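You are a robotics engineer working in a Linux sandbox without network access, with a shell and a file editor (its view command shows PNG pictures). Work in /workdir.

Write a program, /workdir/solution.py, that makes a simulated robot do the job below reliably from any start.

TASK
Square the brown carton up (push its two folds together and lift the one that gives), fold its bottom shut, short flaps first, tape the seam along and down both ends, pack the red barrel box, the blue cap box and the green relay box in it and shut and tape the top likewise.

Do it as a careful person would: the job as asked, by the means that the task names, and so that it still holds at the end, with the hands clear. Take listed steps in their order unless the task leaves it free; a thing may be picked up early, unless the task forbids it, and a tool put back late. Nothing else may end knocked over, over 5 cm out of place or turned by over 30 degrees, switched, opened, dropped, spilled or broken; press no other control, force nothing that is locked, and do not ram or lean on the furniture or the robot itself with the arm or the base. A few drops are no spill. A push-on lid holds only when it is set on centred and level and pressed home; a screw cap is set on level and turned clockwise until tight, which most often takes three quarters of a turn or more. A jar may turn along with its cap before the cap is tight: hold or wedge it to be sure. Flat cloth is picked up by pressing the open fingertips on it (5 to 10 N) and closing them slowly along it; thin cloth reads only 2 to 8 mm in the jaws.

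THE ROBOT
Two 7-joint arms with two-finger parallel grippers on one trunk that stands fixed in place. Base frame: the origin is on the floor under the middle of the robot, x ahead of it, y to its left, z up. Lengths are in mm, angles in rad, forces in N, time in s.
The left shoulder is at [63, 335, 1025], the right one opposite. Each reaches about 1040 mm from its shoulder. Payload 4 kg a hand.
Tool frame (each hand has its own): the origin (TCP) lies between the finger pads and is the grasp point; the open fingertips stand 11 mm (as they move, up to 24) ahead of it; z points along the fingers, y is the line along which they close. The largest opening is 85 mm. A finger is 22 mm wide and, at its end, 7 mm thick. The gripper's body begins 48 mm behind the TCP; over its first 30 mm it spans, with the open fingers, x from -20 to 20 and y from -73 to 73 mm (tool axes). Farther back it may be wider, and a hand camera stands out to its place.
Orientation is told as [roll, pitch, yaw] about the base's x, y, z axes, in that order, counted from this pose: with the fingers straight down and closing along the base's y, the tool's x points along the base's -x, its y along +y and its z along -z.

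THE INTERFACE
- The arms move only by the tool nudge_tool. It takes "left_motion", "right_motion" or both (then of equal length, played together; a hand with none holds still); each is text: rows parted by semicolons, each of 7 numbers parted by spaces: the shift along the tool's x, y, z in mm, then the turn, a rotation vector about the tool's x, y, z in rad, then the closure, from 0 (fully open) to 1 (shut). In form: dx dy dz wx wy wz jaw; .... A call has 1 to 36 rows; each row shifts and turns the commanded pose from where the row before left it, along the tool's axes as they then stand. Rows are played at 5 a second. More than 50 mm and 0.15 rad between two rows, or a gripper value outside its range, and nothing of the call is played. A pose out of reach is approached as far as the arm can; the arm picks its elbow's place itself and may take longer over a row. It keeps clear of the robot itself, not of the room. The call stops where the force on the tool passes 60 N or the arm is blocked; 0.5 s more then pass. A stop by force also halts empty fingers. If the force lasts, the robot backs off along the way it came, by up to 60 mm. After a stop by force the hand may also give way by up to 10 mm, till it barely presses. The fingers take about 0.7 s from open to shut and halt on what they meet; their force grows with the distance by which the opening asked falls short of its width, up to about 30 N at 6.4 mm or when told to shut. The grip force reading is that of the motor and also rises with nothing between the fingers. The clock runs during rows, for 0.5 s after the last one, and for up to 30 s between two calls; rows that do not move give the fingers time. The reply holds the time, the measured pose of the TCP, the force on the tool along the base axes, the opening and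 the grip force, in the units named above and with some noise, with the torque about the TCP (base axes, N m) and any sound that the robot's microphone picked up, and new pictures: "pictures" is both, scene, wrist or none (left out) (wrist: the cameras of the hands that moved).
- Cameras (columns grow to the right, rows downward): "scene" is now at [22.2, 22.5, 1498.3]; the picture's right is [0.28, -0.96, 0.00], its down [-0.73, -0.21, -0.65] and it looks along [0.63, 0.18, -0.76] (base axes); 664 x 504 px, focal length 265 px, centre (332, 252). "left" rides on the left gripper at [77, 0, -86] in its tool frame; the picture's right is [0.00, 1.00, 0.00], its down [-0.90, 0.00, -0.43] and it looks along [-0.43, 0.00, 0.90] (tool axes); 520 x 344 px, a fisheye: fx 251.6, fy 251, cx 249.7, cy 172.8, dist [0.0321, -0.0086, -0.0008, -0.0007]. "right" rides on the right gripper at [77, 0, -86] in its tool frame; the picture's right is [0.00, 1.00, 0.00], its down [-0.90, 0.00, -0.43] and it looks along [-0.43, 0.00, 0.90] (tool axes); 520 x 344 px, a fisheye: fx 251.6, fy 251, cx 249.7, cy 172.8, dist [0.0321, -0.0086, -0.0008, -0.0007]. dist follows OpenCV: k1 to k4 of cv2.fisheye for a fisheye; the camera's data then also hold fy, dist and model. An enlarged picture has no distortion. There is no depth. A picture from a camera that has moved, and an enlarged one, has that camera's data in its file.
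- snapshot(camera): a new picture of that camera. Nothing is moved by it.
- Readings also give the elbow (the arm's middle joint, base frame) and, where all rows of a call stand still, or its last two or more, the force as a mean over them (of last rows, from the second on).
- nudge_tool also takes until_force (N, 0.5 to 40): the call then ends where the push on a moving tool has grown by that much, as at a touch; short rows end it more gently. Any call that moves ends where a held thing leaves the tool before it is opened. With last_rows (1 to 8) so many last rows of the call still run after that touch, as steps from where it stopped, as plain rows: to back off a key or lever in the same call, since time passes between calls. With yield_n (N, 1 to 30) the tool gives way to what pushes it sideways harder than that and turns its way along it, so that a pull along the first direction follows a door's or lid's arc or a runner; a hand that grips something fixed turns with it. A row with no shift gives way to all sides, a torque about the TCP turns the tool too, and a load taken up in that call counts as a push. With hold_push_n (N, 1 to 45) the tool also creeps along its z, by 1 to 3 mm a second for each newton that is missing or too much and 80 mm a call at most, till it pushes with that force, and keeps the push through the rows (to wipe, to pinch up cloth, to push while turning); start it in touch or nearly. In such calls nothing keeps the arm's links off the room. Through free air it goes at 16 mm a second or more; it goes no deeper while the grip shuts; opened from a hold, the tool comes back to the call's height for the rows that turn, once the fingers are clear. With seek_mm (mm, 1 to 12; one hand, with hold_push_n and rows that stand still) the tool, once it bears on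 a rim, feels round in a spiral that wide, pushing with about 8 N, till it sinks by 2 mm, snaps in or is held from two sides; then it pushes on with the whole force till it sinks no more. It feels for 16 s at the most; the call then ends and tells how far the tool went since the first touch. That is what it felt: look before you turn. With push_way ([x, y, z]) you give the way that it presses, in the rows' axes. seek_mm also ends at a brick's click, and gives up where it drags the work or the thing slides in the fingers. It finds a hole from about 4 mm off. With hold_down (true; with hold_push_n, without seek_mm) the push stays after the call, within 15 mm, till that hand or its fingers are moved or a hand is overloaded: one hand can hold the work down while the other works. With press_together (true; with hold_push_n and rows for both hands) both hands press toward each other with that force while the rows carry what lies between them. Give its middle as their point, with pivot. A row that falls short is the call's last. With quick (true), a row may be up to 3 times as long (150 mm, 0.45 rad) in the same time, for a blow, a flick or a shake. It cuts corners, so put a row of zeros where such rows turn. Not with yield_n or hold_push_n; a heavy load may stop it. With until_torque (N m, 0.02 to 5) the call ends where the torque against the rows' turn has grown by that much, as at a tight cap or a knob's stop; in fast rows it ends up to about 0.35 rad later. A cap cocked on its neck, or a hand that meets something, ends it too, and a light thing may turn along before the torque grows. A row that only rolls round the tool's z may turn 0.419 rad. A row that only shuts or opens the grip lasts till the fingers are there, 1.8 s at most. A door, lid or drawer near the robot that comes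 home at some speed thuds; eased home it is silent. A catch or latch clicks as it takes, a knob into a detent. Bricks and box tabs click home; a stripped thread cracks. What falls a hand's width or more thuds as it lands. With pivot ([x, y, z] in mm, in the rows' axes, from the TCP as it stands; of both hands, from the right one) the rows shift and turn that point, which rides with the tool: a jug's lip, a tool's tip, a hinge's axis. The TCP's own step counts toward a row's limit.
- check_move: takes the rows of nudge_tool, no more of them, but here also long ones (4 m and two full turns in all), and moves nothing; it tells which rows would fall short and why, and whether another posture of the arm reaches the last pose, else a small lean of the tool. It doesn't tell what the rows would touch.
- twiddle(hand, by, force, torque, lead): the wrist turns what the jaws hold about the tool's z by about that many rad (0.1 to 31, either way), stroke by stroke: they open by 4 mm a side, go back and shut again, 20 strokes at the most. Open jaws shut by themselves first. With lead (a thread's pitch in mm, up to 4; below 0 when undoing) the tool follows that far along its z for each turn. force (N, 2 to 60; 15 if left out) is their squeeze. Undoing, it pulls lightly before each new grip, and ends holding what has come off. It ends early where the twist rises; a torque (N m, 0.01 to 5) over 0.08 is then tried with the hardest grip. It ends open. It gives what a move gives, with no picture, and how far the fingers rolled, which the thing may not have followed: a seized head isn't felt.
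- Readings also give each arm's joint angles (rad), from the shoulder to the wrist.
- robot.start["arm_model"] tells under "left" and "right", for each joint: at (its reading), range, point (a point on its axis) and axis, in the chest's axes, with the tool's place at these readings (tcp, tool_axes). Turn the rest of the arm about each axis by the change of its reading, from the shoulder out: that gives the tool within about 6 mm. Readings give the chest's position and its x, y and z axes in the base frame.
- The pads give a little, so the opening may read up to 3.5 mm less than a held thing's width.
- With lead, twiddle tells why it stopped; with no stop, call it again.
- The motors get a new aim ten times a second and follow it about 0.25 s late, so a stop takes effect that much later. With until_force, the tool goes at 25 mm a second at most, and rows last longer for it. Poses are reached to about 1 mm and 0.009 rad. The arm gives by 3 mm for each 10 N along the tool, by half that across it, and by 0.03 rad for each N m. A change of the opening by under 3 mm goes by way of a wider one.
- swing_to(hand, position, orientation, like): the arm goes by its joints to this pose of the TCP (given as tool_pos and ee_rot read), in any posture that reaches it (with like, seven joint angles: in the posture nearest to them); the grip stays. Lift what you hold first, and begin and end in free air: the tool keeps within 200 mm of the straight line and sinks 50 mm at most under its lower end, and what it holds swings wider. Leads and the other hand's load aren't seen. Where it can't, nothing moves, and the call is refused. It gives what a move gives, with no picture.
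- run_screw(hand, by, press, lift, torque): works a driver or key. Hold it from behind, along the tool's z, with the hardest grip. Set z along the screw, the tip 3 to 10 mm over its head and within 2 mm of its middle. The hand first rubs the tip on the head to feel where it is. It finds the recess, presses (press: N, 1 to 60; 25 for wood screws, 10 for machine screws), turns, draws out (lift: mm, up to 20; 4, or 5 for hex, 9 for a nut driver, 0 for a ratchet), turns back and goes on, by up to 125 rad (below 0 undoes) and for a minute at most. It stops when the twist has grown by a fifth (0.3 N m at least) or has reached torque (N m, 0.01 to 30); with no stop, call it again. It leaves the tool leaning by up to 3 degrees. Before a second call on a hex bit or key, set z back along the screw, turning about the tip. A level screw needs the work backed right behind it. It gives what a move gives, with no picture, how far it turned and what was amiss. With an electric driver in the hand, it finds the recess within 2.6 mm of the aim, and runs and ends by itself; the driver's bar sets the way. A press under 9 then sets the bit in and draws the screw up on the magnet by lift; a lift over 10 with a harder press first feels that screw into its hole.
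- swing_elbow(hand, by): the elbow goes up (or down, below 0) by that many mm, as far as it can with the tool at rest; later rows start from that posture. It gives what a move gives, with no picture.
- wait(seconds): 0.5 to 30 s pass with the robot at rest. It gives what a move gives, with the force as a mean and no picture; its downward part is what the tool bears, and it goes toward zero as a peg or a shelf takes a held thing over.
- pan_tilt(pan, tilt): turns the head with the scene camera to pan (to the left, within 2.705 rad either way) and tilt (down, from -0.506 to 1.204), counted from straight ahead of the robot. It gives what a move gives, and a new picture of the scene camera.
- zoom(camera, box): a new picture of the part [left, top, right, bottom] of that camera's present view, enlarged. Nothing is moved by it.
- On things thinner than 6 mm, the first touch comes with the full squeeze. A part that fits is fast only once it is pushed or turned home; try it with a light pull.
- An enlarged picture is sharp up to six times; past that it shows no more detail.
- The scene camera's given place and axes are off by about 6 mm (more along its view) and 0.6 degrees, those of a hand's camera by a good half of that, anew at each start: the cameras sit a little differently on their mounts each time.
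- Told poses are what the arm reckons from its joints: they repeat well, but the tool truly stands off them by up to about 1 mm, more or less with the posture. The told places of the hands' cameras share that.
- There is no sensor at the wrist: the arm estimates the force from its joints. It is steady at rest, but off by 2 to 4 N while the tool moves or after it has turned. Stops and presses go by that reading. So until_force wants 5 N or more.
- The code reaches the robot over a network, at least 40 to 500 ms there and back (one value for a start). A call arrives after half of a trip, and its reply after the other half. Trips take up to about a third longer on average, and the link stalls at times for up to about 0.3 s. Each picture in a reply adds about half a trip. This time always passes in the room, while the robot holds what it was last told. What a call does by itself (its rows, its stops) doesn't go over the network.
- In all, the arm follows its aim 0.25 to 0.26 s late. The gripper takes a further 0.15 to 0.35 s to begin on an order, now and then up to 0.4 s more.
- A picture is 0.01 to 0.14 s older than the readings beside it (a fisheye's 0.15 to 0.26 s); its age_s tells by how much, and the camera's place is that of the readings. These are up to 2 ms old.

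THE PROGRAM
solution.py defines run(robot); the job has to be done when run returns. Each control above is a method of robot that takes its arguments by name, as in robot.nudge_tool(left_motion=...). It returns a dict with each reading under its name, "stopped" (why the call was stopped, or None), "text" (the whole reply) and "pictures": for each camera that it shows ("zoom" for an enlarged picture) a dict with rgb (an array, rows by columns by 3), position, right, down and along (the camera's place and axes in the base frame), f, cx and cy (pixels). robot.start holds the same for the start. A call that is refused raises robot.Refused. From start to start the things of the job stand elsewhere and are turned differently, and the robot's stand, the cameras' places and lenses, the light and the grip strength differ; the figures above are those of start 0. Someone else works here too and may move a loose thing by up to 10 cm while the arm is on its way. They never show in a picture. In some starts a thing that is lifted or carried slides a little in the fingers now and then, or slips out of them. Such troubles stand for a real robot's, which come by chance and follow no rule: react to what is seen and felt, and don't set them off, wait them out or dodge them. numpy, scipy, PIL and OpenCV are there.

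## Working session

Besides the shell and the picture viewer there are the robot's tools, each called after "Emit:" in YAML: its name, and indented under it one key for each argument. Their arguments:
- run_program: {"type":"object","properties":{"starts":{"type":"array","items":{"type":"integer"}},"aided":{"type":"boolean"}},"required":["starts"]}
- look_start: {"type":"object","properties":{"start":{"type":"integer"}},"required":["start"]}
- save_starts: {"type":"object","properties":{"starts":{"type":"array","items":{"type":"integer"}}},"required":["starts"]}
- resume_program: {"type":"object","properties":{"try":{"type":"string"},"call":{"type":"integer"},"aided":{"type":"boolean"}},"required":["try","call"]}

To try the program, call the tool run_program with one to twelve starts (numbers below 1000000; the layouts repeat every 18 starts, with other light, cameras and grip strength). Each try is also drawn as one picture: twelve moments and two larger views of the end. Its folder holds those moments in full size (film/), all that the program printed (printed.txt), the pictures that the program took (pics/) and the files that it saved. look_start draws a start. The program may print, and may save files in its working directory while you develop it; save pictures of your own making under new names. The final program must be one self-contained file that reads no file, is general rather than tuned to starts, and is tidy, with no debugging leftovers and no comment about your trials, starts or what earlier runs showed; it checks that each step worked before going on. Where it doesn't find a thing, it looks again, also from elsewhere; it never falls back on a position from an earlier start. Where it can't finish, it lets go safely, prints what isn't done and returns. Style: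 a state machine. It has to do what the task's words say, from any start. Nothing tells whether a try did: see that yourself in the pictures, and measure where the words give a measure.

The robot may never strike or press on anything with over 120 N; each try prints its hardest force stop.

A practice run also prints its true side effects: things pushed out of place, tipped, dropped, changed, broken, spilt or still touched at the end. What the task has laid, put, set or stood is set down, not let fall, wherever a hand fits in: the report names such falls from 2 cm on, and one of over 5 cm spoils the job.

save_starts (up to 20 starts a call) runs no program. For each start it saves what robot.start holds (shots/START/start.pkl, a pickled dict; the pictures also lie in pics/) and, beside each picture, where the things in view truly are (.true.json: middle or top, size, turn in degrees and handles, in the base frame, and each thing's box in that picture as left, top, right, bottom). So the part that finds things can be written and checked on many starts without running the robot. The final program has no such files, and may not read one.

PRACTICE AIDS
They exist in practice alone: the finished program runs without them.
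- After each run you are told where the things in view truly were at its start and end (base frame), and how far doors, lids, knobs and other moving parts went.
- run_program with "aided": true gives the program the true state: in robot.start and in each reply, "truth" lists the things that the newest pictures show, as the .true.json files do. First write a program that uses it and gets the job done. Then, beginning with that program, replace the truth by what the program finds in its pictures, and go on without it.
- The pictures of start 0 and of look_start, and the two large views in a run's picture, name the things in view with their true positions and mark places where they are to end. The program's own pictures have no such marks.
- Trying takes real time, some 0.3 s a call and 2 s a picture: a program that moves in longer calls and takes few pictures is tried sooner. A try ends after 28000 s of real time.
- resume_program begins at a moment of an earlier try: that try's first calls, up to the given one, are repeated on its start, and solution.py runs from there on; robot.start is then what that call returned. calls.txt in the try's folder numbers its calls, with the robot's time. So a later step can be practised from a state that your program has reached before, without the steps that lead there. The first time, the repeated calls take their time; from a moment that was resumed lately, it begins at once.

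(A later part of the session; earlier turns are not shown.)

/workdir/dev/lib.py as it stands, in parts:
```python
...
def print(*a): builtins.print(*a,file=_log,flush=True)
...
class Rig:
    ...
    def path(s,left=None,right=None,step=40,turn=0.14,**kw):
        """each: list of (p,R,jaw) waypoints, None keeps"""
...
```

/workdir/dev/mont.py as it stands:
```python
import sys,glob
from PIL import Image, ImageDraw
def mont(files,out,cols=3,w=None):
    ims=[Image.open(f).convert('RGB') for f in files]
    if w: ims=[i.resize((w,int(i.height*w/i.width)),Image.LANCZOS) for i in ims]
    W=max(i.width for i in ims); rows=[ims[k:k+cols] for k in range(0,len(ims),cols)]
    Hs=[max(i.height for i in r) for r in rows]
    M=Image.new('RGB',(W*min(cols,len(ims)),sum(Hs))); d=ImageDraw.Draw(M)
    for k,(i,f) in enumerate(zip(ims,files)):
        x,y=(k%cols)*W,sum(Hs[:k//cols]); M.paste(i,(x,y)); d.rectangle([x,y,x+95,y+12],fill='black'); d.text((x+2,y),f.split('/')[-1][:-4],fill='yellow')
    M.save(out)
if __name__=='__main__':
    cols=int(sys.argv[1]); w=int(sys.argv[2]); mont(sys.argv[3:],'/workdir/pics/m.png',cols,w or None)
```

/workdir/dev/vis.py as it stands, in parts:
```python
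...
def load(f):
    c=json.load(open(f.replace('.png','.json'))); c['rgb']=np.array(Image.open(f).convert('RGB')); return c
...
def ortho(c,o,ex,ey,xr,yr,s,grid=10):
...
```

View /workdir/pics/m.png

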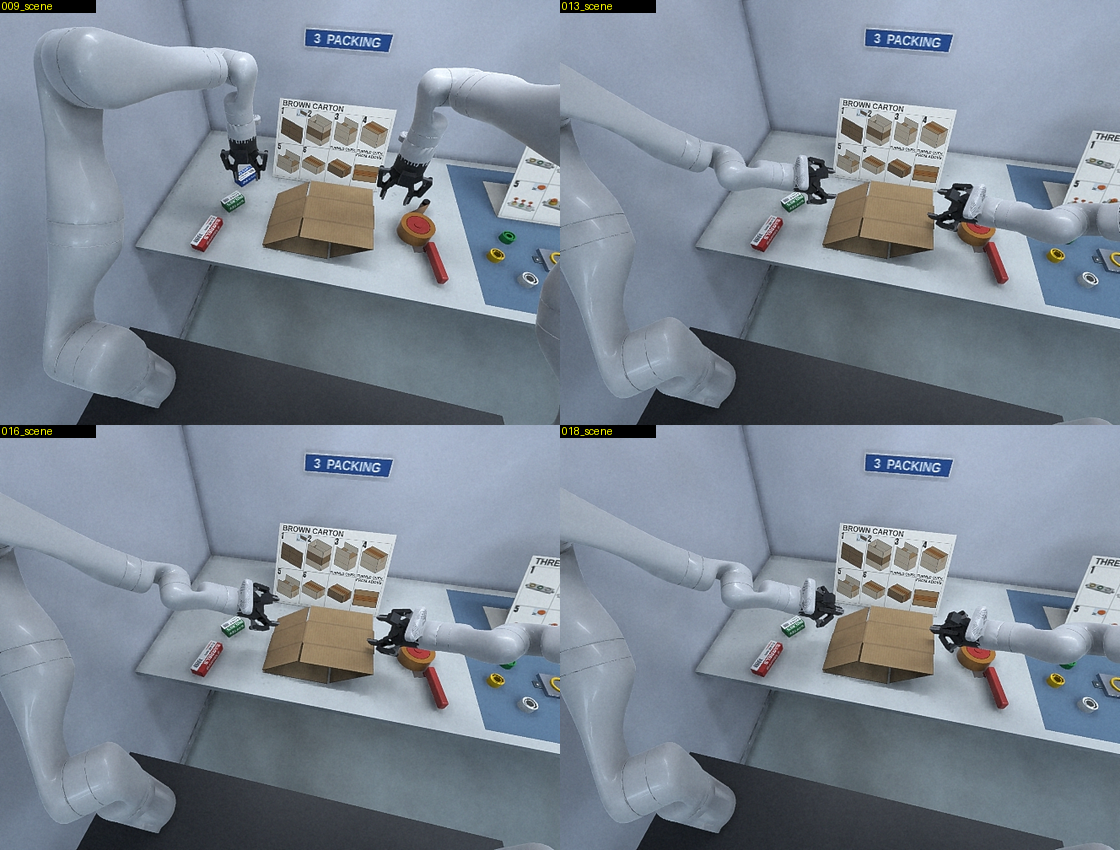

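```bash
cd /workdir; cat dev/lib.py; cat dev/steps.py; cat dev/e1.py; cat dev/show.sh; ls runs
```

```text
import numpy as np, cv2, json, pickle
from scipy.spatial.transform import Rotation as Rot
from PIL import Image
import builtins
_log=open('log.txt','w')
def print(*a): builtins.print(*a,file=_log,flush=True)
np.set_printoptions(precision=2,suppress=True,linewidth=200)
R0 = np.diag([-1.0, 1.0, -1.0])
UP=np.array([0,0,1.])
HANDS=('left','right')
def V(*a): return np.array(a,float)
def rot_of(e): return Rot.from_euler('xyz', e).as_matrix() @ R0
def euler_of(R): return Rot.from_matrix(R @ R0).as_euler('xyz')
def rx(a): return Rot.from_rotvec([np.radians(a),0,0]).as_matrix()
def ry(a): return Rot.from_rotvec([0,np.radians(a),0]).as_matrix()
def rz(a): return Rot.from_rotvec([0,0,np.radians(a)]).as_matrix()
def sind(a): return np.sin(np.radians(a))
def cosd(a): return np.cos(np.radians(a))
def unit(v): v=np.asarray(v,float); return v/np.linalg.norm(v)
def frame_zx(z,x):
    z=unit(z); x=np.asarray(x,float); x=unit(x-z*(x@z)); return np.column_stack([x,np.cross(z,x),z])
def proj(c,P):
    d=np.array(P)-np.array(c['position']); 
    x,y,z=d@np.array(c['right']),d@np.array(c['down']),d@np.array(c['along'])
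    if c.get('model')=='fisheye':
        r=np.hypot(x,y); th=np.arctan2(r,z); k=c['dist']; td=th*(1+k[0]*th**2+k[1]*th**4+k[2]*th**6+k[3]*th**8)
        return c['cx']+c['f']*td*x/r, c['cy']+c['fy']*td*y/r
    return c['cx']+c['f']*x/z, c['cy']+c['f']*y/z
class Rig:
    def __init__(s, robot):
        s.r=robot; s.last=dict(robot.start); s.p={}; s.R={}; s.jaw={}; s.T={}; s.cam={}
        s.note(robot.start)
        for h in HANDS:
            s.sync(h); w=s.last[h+'_width']; s.jaw[h]=1.0 if s.last[h+'_finger_force']>8 else float(np.clip(1-w/85,0,1))
    def note(s,o):
        s.last.update(o)
        for t in o.get('truth') or []: s.T[t['name'].replace('brown carton ','')]=dict(t,time=o.get('time_s'))
        s.cam.update(o.get('pictures') or {})
        return o
    def sync(s,h):
        s.p[h]=np.array(s.last[h+'_tool_pos'],float); s.R[h]=rot_of(s.last[h+'_ee_rot'])
    def swing(s,h,p,R,like=None):
        kw={} if like is None else dict(like=[float(x) for x in like])
        s.note(s.r.swing_to(hand=h,position=[float(x) for x in p],orientation=[float(x) for x in euler_of(R)],**kw)); s.p[h]=np.array(p,float); s.R[h]=R
    def path(s,left=None,right=None,step=40,turn=0.14,**kw):
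        """each: list of (p,R,jaw) waypoints, None keeps"""
        W={h:w for h,w in (('left',left),('right',right)) if w}
        N=max(len(w) for w in W.values()); rows={h:[] for h in W}; dense={h:[] for h in W}
        for k in range(N):
            seg={};n=1
            for h,w in W.items():
                p,R,j=(list(w[k])+[None]*3)[:3] if k<len(w) else (None,)*3
                p=s.p[h] if p is None else np.array(p,float); R=s.R[h] if R is None else R; j=s.jaw[h] if j is None else j
                rv=Rot.from_matrix(s.R[h].T@R).as_rotvec(); seg[h]=p,R,j,rv
                n=max(n,int(np.ceil(np.linalg.norm(p-s.p[h])/step)),int(np.ceil(np.linalg.norm(rv)/turn)))
            for h,(p,R,j,rv) in seg.items():
                Rc=s.R[h]
                for i in range(n):
                    rows[h].append(' '.join('%.5f'%v for v in [*(Rc.T@(p-s.p[h])/n),*(rv/n),j])); Rc=Rc@Rot.from_rotvec(rv/n).as_matrix(); dense[h].append((s.p[h]+(p-s.p[h])*(i+1)/n,Rc,j))
                s.p[h],s.R[h],s.jaw[h]=p,R,j
        n=len(rows[h])
        for i in range(0,n,36):
            k2=dict(kw)
            if i+36<n: k2.pop('pictures',None)
            o=s.note(s.r.nudge_tool(**{h+'_motion':';'.join(r[i:i+36]) for h,r in rows.items()},**k2))
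            extra=[l for l in o['text'].split('\n') if not l.startswith(('left_','right_','time_s','chest','head','pictures','left joints','right joints','stopped'))]
            if extra: print('  !',extra)
            if o['stopped']:
                print('  STOP',o['stopped'][:70])
                for h in W: s.sync(h)
                if 'left the tool' in o['stopped']:
                    k=i+int(o['stopped'].split('row ')[1].split()[0].strip(':'))-1
                    return s.path(**{h:dense[h][k:] for h in W},step=max(step,10),turn=turn,**kw)
                break
        if 'hold_push_n' in kw:
            for h in W: s.sync(h)
        for h in W:
            e=np.array(o[h+'_tool_pos'])-s.p[h]; a=Rot.from_matrix(s.R[h].T@rot_of(o[h+'_ee_rot'])).magnitude()
            if np.linalg.norm(e)>8+np.linalg.norm(o[h+'_wrist_force']) or a>0.08: print('  OFF',h,e,a,o[h+'_joint angles']); raise RuntimeError('off')
        return o
    def go(s,h,p=None,R=None,jaw=None,**kw): return s.path(**{h:[(p,R,jaw)]},**kw)
    def wait(s,t=0.5): return s.note(s.r.wait(seconds=t))
    def snap(s,cam='scene'): return s.note(s.r.snapshot(camera=cam))['pictures'][cam]
    def zoom(s,cam,P,half):
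        c=s.cam.get(cam) or s.snap(cam)
        if cam!='scene':
            R=rot_of(s.last[cam+'_ee_rot']); c=dict(c,position=np.array(s.last[cam+'_tool_pos'])+R@V(77,0,-86),right=R[:,1],down=R@V(-.902,0,-.432),along=R@V(-.432,0,.902))
        u,v=proj(c,P); H,W=c['rgb'].shape[:2]; hv=half*H/W if cam=='scene' else half
        u=np.clip(u,half,W-half); v=np.clip(v,hv,H-hv)
        return s.note(s.r.zoom(camera=cam,box=[float(x) for x in (u-half,v-hv,u+half,v+hv)]))['pictures']['zoom']
    def st(s,tag='',hands=HANDS):
        o=s.last
        print(tag,'t=%.0f'%o['time_s'],*['| %s e%s F%s M%s w%.1f'%(h[0],(np.array(o[h+'_tool_pos'])-s.p[h]).round(1),np.array(o[h+'_wrist_force']),np.array(o[h+'_ft_torque']),o[h+'_width']) for h in hands])
    def tr(s,tag=''):
        T=s.T; cur={t['name'].replace('brown carton ','') for t in s.last.get('truth') or []}
        out=[]
        for n in sorted(cur):
            t=T[n]
            if 'now' in t: out.append(''.join(w[0] for w in n.split()).upper().replace('BF','b').replace('TF','t')+'=%g'%t['now'])
            elif n=='brown carton': out.insert(0,'C%s y%g t%s'%(t['centre'],t['yaw'],t['tilt']))
        print(tag,' '.join(out))
    def q(s,tag=''): print(tag,'q',*[np.array(s.last[h+'_joint angles']).round(1) for h in HANDS])
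def lead(jaw): return float(np.interp(jaw,[0,.18,.35,.6,1],[11,16.3,20,23,24]))
SG={'left':1,'right':-1}
def both(f): return [f(h) for h in HANDS]
def square(g):
    T=g.T
    c=V(*T['brown carton']['centre']); c[2]=740; A=rz(T['brown carton']['yaw']+90)
    P=lambda x,y,z: c+A@V(x,y,z)
    RL=A@rz(-90)@R0; RR=A@rz(90)@R0
    g.swing('left',P(0,150,220),RL,[0.3,0.6,0,1.5,0,1.0,-1.9])
    g.swing('right',P(0,-290,220),RR,[0.2,0.6,0,1.5,0,1.0,-1.3])
    g.path([(P(0,128,40),None,0.35),(P(0,128,21),)],[(P(0,-280,40),None,0.35),(P(0,-280,21),)])
    g.path([(P(0,121-20,20),)],[(P(0,-271+20,19),)],step=5)
    def pose(th,pre,tilt):
        r=P(0,-110-150*cosd(th)-3.2*sind(th)-11+pre,21+150*(sind(th)-sind(2))-np.clip(th-50,0,15))
        Rl=A@rx(-tilt)@rz(-90)@R0
        l=P(0,110+3.2*sind(th)-pre,1+22*sind(tilt))-Rl@V(-11,0,20)
        return (l,Rl),(r,)
    W=[pose(*a) for a in ((6,20,0),(12,16,0),(20,10,0),(30,5,0),(45,2,0),(60,0,5),(75,0,15),(90,0,30),(96,0,30))]
    g.path([w[0] for w in W],[w[1] for w in W],step=8)
    g.path([(None,),(g.p['left']+A@V(0,20,60),)],[(g.p['right']+A@V(0,-90,0),),(g.p['right']+A@V(0,-120,30),)],step=15)
    g.path([(P(0,180,200),A@rz(-170)@R0)],[(P(0,-260,200),A@rz(170)@R0)],pictures='scene'); g.tr('squared')
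def sq_pose(h,C,F,half,a,beta=35,jaw=0.18):
    n=V(0,-SG[h],0); u=ry(a)@UP
    R=F@frame_zx(n*cosd(beta)-u*sind(beta),u)
    return (C+F@(-n*half)-R@V(11,0,lead(jaw)),R,jaw)
def tumble(g,C0,F0,C1,F1,half,a0,a1,zmax,gap=25):
    g.path(*both(lambda h:[sq_pose(h,C0+80*UP,F0,half+gap,a0),sq_pose(h,C0,F0,half+gap,a0)])); g.q()
    g.path(*both(lambda h:[sq_pose(h,C0,F0,half-6,a0)]),step=6); g.st('squeezed'); g.tr()
    rv=Rot.from_matrix(F1@F0.T).as_rotvec()
    def w(h,t,z=None):
        C=C0+(C1-C0)*t
        if z is not None: C[2]=z
        return sq_pose(h,C,Rot.from_rotvec(rv*t).as_matrix()@F0,half-6,a0+(a1-a0)*t)
    g.path(*both(lambda h:[w(h,t,740+zmax) for t in np.linspace(0,1,16)]+[w(h,1,C1[2]+8)]),step=15,pictures='scene'); g.st('turned'); g.tr(); g.q()
    g.path(*both(lambda h:[w(h,1)]),step=3); g.st('down')
    g.path(*both(lambda h:[sq_pose(h,C1,F1,half+gap,a1)]),step=6)
    g.path(*both(lambda h:[sq_pose(h,C1+80*UP,F1,half+gap+30,0,50)]),pictures='scene'); g.tr('free')
def stand_pose(g,end):
    T=g.T; pv={n:V(*T[n+' '+end+' flap']['pivot']) for n in('front','back','left','right')}
    c=sum(pv.values())/4; c[2]=740
    u=unit((pv['left']-pv['right'])*V(1,1,0)); v=unit((pv['back']-pv['front'])*V(1,1,0))
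    print('pose',c,np.degrees(np.arctan2(u[1],u[0])).round(1),np.degrees(np.arctan2(v[1],v[0])).round(1),[(n,pv[n][2],T[n+' '+end+' flap']['time']) for n in pv])
    return c,np.degrees(np.arctan2(u[1],u[0])),np.degrees(np.arctan2(v[1],v[0]))
def pinch_pose(h,c,au,av,z,jaw,tilt=20):
    # au: direction right wall -> left wall; av: front -> back
    s=SG[h]; v=V(cosd(av),sind(av),0)
    R=frame_zx(-UP*cosd(tilt)+s*v*sind(tilt),s*v)
    return (c+s*111.6*V(cosd(au),sind(au),0)+z*UP,R,jaw)
def run(robot):
    g=Rig(robot); T=g.T
    square(g)
    A=rz(T['brown carton']['yaw']+90); C0=(V(*T['brown carton']['centre'])+V(*T['back wall']['centre']))/2; C0[2]=740+75
    tumble(g,C0,A,V(570,-20,740+123),np.eye(3),113.2,-45,45,160,35)
    c,au,av=stand_pose(g,'bottom')
    g.path(*both(lambda h:[(c+V(0,SG[h]*200,300),),pinch_pose(h,c,au,av,290,0.35),pinch_pose(h,c,au,av,225,0.35)])); g.q()
    g.path(*both(lambda h:[(None,None,1)]),pictures='scene'); g.st('pinched'); g.tr()
#!/bin/bash
# usage: show.sh cols width pattern
cd /workdir; date; D=$(ls -d runs/*|tail -1); cat $D/log.txt; [ -n "$1" ] && python3 dev/mont.py $1 $2 $(ls $D/pics/*${3}.png | tail -${4:-12})
002_start0
003_start3
004_start3
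005_start2
006_start2
007_start2
008_start2
009_start2
010_start2
011_start2
012_start2
```

```bash
cd /workdir; cat dev/kin.py; cat dev/vis.py; cat dev/mont.py; ls shots/0 shots/0/pics; cat shots/0/pics/*scene*.true.json | head -150; nproc; free -g
```

```text
import numpy as np, pickle
from scipy.spatial.transform import Rotation as Rot
S=pickle.load(open('/workdir/shots/3/start.pkl','rb'))
def rod(ax,a):
    K=np.array([[0,-ax[2],ax[1]],[ax[2],0,-ax[0]],[-ax[1],ax[0],0]]); return np.eye(3)+np.sin(a)*K+(1-np.cos(a))*K@K
class Kin:
    def __init__(s,h):
        m=S['arm_model'][h]; s.at=np.array(m['at']); s.rng=np.array(m['range']); c=np.array(S['chest position'])
        s.pt=np.array(m['point'])+c; s.ax=np.array(m['axis']); s.ax/=np.linalg.norm(s.ax,axis=1)[:,None]
        s.tcp=np.array(m['tcp'])+c; s.R=Rot.from_matrix(np.array(m['tool_axes']).T).as_matrix()
    def fk(s,q):
        R=np.eye(3);t=np.zeros(3);P=[];A=[]
        for i in range(7):
            P.append(R@s.pt[i]+t);A.append(R@s.ax[i])
            Ri=rod(s.ax[i],q[i]-s.at[i]); t=t+R@(s.pt[i]-Ri@s.pt[i]); R=R@Ri
        return R@s.tcp+t,R@s.R,np.array(P),np.array(A)
    def ik(s,p,R,q,it=60,lim=True):
        q=np.array(q,float)
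        for k in range(it):
            pc,Rc,P,A=s.fk(q)
            e=np.r_[(p-pc)/300,Rot.from_matrix(R@Rc.T).as_rotvec()]
            n=np.linalg.norm(e)
            if n<1e-4: break
            J=np.vstack([np.cross(A,pc-P).T/300,A.T])
            q=q+J.T@np.linalg.solve(J@J.T+1e-3*np.eye(6),e*min(1,0.3/n))
            if lim: q=np.clip(q,s.rng[:,0],s.rng[:,1])
        return q,n
K={h:Kin(h) for h in('left','right')}
if __name__=='__main__':
    np.set_printoptions(precision=2,suppress=True)
    for h in K:
        print(K[h].fk(np.zeros(7)))
    for i in range(18):
        d=pickle.load(open(f'/workdir/shots/{i}/start.pkl','rb'))
        print(i,*[(np.array(d[h+'_joint angles']),np.linalg.norm(K[h].fk(d[h+'_joint angles'])[0]-d[h+'_tool_pos']).round(1)) for h in K])
def family(h,p,R,angles=range(-90,91,15)):
    """postures by elbow swivel (0 = elbow up, + = outward), both wrist branches"""
    k=K[h]; S0=np.array([60,335*(1 if h=='left' else -1),1025.]); W=p-R[:,2]*309.5; d=np.linalg.norm(W-S0); u=(W-S0)/d
    out=[]
    if not 243<d<733: return out
    a=(421**2-314.3**2+d*d)/(2*d); r=np.sqrt(421**2-a*a); up=np.array([0,0,1.])-u*u[2]; up/=np.linalg.norm(up); side=np.cross(up,u)*(1 if h=='left' else -1)
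    sg=-1 if h=='left' else 1
    for an in angles:
        E=S0+a*u+r*(np.cos(np.radians(an))*up+np.sin(np.radians(an))*side); e=(E-S0)/421
        q=np.zeros(7); az=np.arctan2(e[1],e[0]); q[0]=sg*az; q[1]=np.arccos(e[2])
        M=rod([0,0,1],az)@rod([0,1,0],q[1]); f=M.T@(W-E)/314.3; a3=np.arctan2(f[1],f[0]); q[2]=-sg*a3; q[3]=np.arccos(np.clip(f[2],-1,1))
        M=M@rod([0,0,1],a3)@rod([0,1,0],q[3]); N=M.T@R@np.diag([-1,-1,1.])
        a5,a6,a7=Rot.from_matrix(N).as_euler('ZYZ')
        for b in (0,1):
            w=lambda x:(x+np.pi)%(2*np.pi)-np.pi
            qq=q.copy(); qq[4:]=[-sg*w(a5+b*np.pi),a6*(1-2*b),-sg*w(a7+b*np.pi)]
            out.append((an,b,qq,E,np.min(np.minimum(qq-k.rng[:,0],k.rng[:,1]-qq))))
    return out
import numpy as np, json, cv2
from PIL import Image
def load(f):
    c=json.load(open(f.replace('.png','.json'))); c['rgb']=np.array(Image.open(f).convert('RGB')); return c
def project(c,P):
    d=np.asarray(P,float)-np.array(c['position'])
    x,y,z=d@np.array(c['right']),d@np.array(c['down']),d@np.array(c['along'])
    if c.get('model')=='fisheye':
        r=np.hypot(x,y)+1e-9; th=np.arctan2(r,z); k=c['dist']; td=th*(1+k[0]*th**2+k[1]*th**4+k[2]*th**6+k[3]*th**8)
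        return np.stack([c['cx']+c['f']*td*x/r, c['cy']+c['fy']*td*y/r],-1)
    return np.stack([c['cx']+c['f']*x/z, c['cy']+c.get('fy',c['f'])*y/z],-1)
def ortho(c,o,ex,ey,xr,yr,s,grid=10):
    xs=np.arange(xr[0],xr[1],1/s); ys=np.arange(yr[1],yr[0],-1/s)
    P=np.array(o,float)+xs[None,:,None]*np.array(ex)+ys[:,None,None]*np.array(ey)
    uv=(project(c,P)-0.5).astype(np.float32)
    im=cv2.remap(c['rgb'],uv[...,0],uv[...,1],cv2.INTER_CUBIC)
    if grid:
        ov=im.copy()
        for x in range(int(np.ceil(xr[0]/grid))*grid,int(xr[1]),grid):
            u=int((x-xr[0])*s); cv2.line(ov,(u,0),(u,im.shape[0]),(0,255,255),1); cv2.putText(im,str(x),(u+1,10),0,0.35,(0,0,255)); cv2.putText(ov,str(x),(u+1,10),0,0.35,(0,0,255))
        for y in range(int(np.ceil(yr[0]/grid))*grid,int(yr[1]),grid):
            v=int((yr[1]-y)*s); cv2.line(ov,(0,v),(im.shape[1],v),(0,255,255),1); cv2.putText(im,str(y),(0,v-1),0,0.35,(0,0,255)); cv2.putText(ov,str(y),(0,v-1),0,0.35,(0,0,255))
        im=cv2.addWeighted(im,0.7,ov,0.3,0)
    return im
import sys,glob
from PIL import Image, ImageDraw
def mont(files,out,cols=3,w=None):
    ims=[Image.open(f).convert('RGB') for f in files]
    if w: ims=[i.resize((w,int(i.height*w/i.width)),Image.LANCZOS) for i in ims]
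    W=max(i.width for i in ims); rows=[ims[k:k+cols] for k in range(0,len(ims),cols)]
    Hs=[max(i.height for i in r) for r in rows]
    M=Image.new('RGB',(W*min(cols,len(ims)),sum(Hs))); d=ImageDraw.Draw(M)
    for k,(i,f) in enumerate(zip(ims,files)):
        x,y=(k%cols)*W,sum(Hs[:k//cols]); M.paste(i,(x,y)); d.rectangle([x,y,x+95,y+12],fill='black'); d.text((x+2,y),f.split('/')[-1][:-4],fill='yellow')
    M.save(out)
if __name__=='__main__':
    cols=int(sys.argv[1]); w=int(sys.argv[2]); mont(sys.argv[3:],'/workdir/pics/m.png',cols,w or None)
shots/0:
pics
start.pkl

shots/0/pics:
000_left.json
000_left.png
000_left.true.json
000_right.json
000_right.png
000_right.true.json
000_scene.json
000_scene.png
000_scene.true.json
{"time_s": 0.0, "things": [{"name": "brown carton", "centre": [595.0, 85.0, 742.0], "size": [220.0, 96.0, 4.0], "yaw": -90.0, "tilt": 0, "foot_top_z": [740.0, 743.0]}, {"name": "red barrel box", "centre": [557.0, 268.0, 755.0], "size": [128.0, 45.0, 30.0], "yaw": 126.0, "tilt": 0, "foot_top_z": [740.0, 770.0], "box": [290, 251, 328, 275]}, {"name": "brown carton inside", "top": [553.0, 85.0, 818.0], "size": [208.0, 138.0], "yaw": -90.0}, {"name": "blue cap box", "centre": [609.0, 408.0, 758.0], "size": [86.0, 45.0, 36.0], "yaw": -42.0, "tilt": 0, "foot_top_z": [740.0, 776.0], "box": [265, 233, 292, 255]}, {"name": "green relay box", "centre": [746.0, 320.0, 756.0], "size": [76.0, 46.0, 33.0], "yaw": -67.0, "tilt": 0, "foot_top_z": [740.0, 773.0], "box": [303, 217, 323, 232]}, {"name": "brown carton back bottom flap", "centre": [509.0, -65.0, 751.0], "handles": [[479.0, -101.0, 751.0]], "moves": "turns", "axis": [0.0, -1.0, 0.0], "pivot": [547.0, -65.0, 751.0], "now": 0.0, "shut_open": [90.0, 0.0], "box": [367, 281, 436, 317]}, {"name": "brown carton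 front bottom flap", "centre": [509.0, 85.0, 742.0], "handles": [[479.0, 121.0, 742.0]], "moves": "turns", "axis": [0.0, 1.0, 0.0], "pivot": [547.0, 85.0, 742.0], "now": 0.0, "shut_open": [90.0, 0.0], "box": [322, 282, 386, 306]}, {"name": "brown carton left bottom flap", "centre": [513.0, 120.0, 748.0], "handles": [[483.0, 96.0, 749.0]], "moves": "turns", "axis": [0.0, -1.0, 0.03], "pivot": [551.0, 120.0, 748.0], "now": 0.0, "shut_open": [90.0, 0.0], "box": [323, 271, 370, 298]}, {"name": "brown carton left wall", "centre": [595.0, 120.0, 748.0], "moves": "turns", "axis": [-1.0, 0.0, 0.0], "pivot": [595.0, 45.0, 749.0], "now": 2.0, "shut_open": [90.0, 0.0], "box": [328, 252, 373, 279]}, {"name": "brown carton back wall", "centre": [595.0, -65.0, 751.0], "moves": "turns", "axis": [-1.0, 0.0, 0.0], "pivot": [595.0, -175.0, 749.0], "now": 178.0, "shut_open": [90.0, 0.0], "box": [370, 267, 439, 296]}, {"name": "brown carton left top flap", "centre": [677.0, 120.0, 748.0], "handles": [[707.0, 120.0, 748.0]], "moves": "turns", "axis": [0.0, 1.0, -0.03], "pivot": [639.0, 120.0, 748.0], "now": 0.0, "shut_open": [90.0, 0.0], "box": [336, 238, 378, 259]}, {"name": "brown carton front top flap", "centre": [681.0, 85.0, 742.0], "handles": [[711.0, 85.0, 742.0]], "moves": "turns", "axis": [0.0, -1.0, 0.0], "pivot": [643.0, 85.0, 742.0], "now": 0.0, "shut_open": [90.0, 0.0]}, {"name": "brown carton back top flap", "centre": [681.0, -65.0, 751.0], "handles": [[711.0, -65.0, 751.0]], "moves": "turns", "axis": [0.0, 1.0, 0.0], "pivot": [643.0, -65.0, 751.0], "now": 0.0, "shut_open": [90.0, 0.0]}]}2
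               total        used        free      shared  buff/cache   available
Mem:               3           0           3           0           0           3
Swap:              0           0           0
```

View /workdir/start0/pics/000_scene.png

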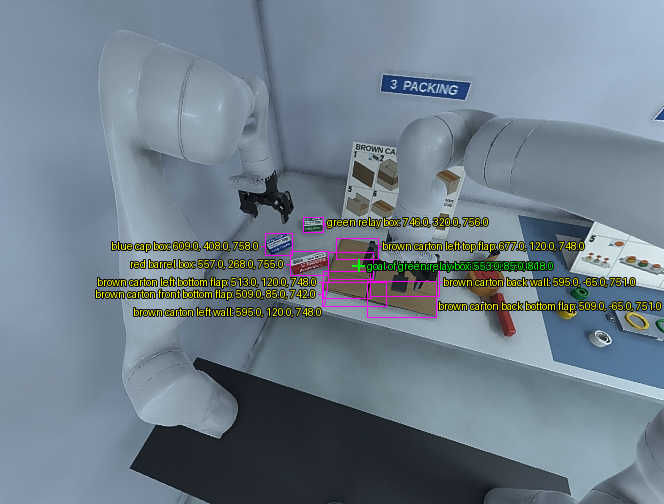

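```bash
cd /workdir; ls runs/012_start2 runs/012_start2/pics; cat > /tmp/a.py <<'E'
import sys,json; sys.path.insert(0,'dev')
from vis import *
import glob
for i in range(18):
    T={t['name']:t for f in glob.glob(f'shots/{i}/pics/*.true.json') for t in json.load(open(f))['things']}
    g=[v for k,v in T.items() if 'gun' in k]
    print(i,[ (k[:5],v.get('centre')[:2],v.get('yaw')) for k,v in T.items() if 'centre' in v and 'flap' not in k and 'wall' not in k])
c=load(sorted(glob.glob('runs/012_start2/pics/*scene.png'))[1])
im=ortho(c,[0,0,740],[0,-1,0],[1,0,0],(-800,800),(150,1150),0.7,100)
Image.fromarray(im).save('pics/o.png')
E
python3 /tmp/a.py
```

```text
runs/012_start2:
calls.txt
film
film.png
log.txt
pics
printed.txt
solution.py

runs/012_start2/pics:
000_left.json
000_left.png
000_right.json
000_right.png
000_scene.json
000_scene.png
009_scene.json
009_scene.png
013_scene.json
013_scene.png
016_scene.json
016_scene.png
018_scene.json
018_scene.png
0 [('brown', [595.0, 85.0], -90.0), ('red b', [557.0, 268.0], 126.0), ('blue ', [609.0, 408.0], -42.0), ('green', [746.0, 320.0], -67.0)]
1 [('brown', [529.0, 109.0], -77.0), ('red b', [394.0, 294.0], 75.0), ('blue ', [565.0, 398.0], -170.0), ('green', [695.0, 322.0], 142.0)]
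2 [('brown', [609.0, 67.0], -90.0), ('red b', [492.0, 369.0], 170.0), ('blue ', [788.0, 323.0], -32.0), ('green', [647.0, 330.0], 145.0), ('red t', [609.0, -331.0], 10.0), ('leafl', [919.0, 10.0], -90.0)]
3 [('brown', [538.0, 5.0], -93.0), ('red b', [413.0, 304.0], -98.0), ('blue ', [616.0, 315.0], 71.0), ('green', [580.0, 183.0], -177.0), ('leafl', [857.0, -103.0], -84.0), ('red t', [559.0, -431.0], 10.0)]
4 [('brown', [535.0, 33.0], -113.0), ('red b', [441.0, 229.0], 166.0), ('blue ', [605.0, 215.0], 99.0), ('green', [744.0, 297.0], -71.0), ('leafl', [840.0, -31.0], -83.0), ('red t', [559.0, -431.0], 10.0)]
5 [('brown', [495.0, -15.0], -90.0), ('red b', [408.0, 259.0], 60.0), ('blue ', [473.0, 152.0], 174.0), ('green', [650.0, 190.0], -86.0), ('leafl', [819.0, -90.0], -90.0), ('red t', [509.0, -431.0], 10.0)]
6 [('brown', [587.0, 12.0], -73.0), ('red b', [417.0, 188.0], -97.0), ('blue ', [542.0, 264.0], 111.0), ('green', [701.0, 217.0], 92.0), ('red t', [559.0, -381.0], 10.0)]
7 [('brown', [490.0, -68.0], -98.0), ('red b', [333.0, 208.0], 59.0), ('blue ', [597.0, 111.0], -18.0), ('green', [452.0, 251.0], -124.0), ('leafl', [791.0, -39.0], -85.0), ('red t', [459.0, -431.0], 10.0)]
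8 [('red b', [365.0, 296.0], 135.0), ('blue ', [455.0, 422.0], -97.0), ('green', [561.0, 238.0], 43.0)]
9 [('brown', [551.0, 53.0], -79.0), ('red b', [478.0, 290.0], 69.0), ('blue ', [631.0, 294.0], 142.0), ('green', [708.0, 152.0], 85.0), ('red t', [559.0, -431.0], 10.0), ('leafl', [905.0, 26.0], -82.0)]
10 [('brown', [626.0, -5.0], -75.0), ('red b', [527.0, 199.0], -140.0), ('blue ', [683.0, 193.0], 76.0), ('green', [681.0, 364.0], 117.0), ('red t', [659.0, -381.0], 10.0)]
11 [('brown', [575.0, 83.0], -88.0), ('red b', [414.0, 363.0], 124.0), ('blue ', [538.0, 273.0], -45.0), ('green', [631.0, 390.0], 80.0), ('red t', [559.0, -331.0], 10.0), ('leafl', [864.0, -58.0], -87.0)]
12 [('brown', [543.0, -37.0], -82.0), ('red b', [487.0, 283.0], 91.0), ('blue ', [633.0, 301.0], -160.0), ('green', [591.0, 153.0], -147.0), ('red t', [559.0, -431.0], 10.0), ('leafl', [915.0, -79.0], -88.0)]
13 [('brown', [537.0, -40.0], -83.0), ('red b', [618.0, 138.0], 4.0), ('blue ', [691.0, 259.0], 36.0), ('green', [572.0, 396.0], 120.0), ('red t', [559.0, -381.0], 10.0)]
14 [('brown', [458.0, -50.0], -99.0), ('red b', [501.0, 179.0], 8.0), ('blue ', [470.0, 330.0], 57.0), ('green', [652.0, 195.0], 164.0), ('leafl', [772.0, -105.0], -86.0), ('red t', [459.0, -431.0], 10.0)]
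15 [('brown', [580.0, 37.0], -104.0), ('red b', [504.0, 275.0], -138.0), ('blue ', [727.0, 192.0], -81.0), ('green', [621.0, 336.0], 100.0)]
16 [('brown', [531.0, 34.0], -111.0), ('red b', [466.0, 266.0], 100.0), ('blue ', [579.0, 229.0], -95.0), ('green', [692.0, 207.0], -34.0), ('leafl', [862.0, -48.0], -87.0)]
17 [('brown', [586.0, -57.0], -106.0), ('red b', [476.0, 281.0], 37.0), ('blue ', [609.0, 271.0], 152.0), ('green', [622.0, 111.0], 76.0), ('red t', [559.0, -431.0], 10.0), ('leafl', [869.0, -90.0], -90.0)]
```

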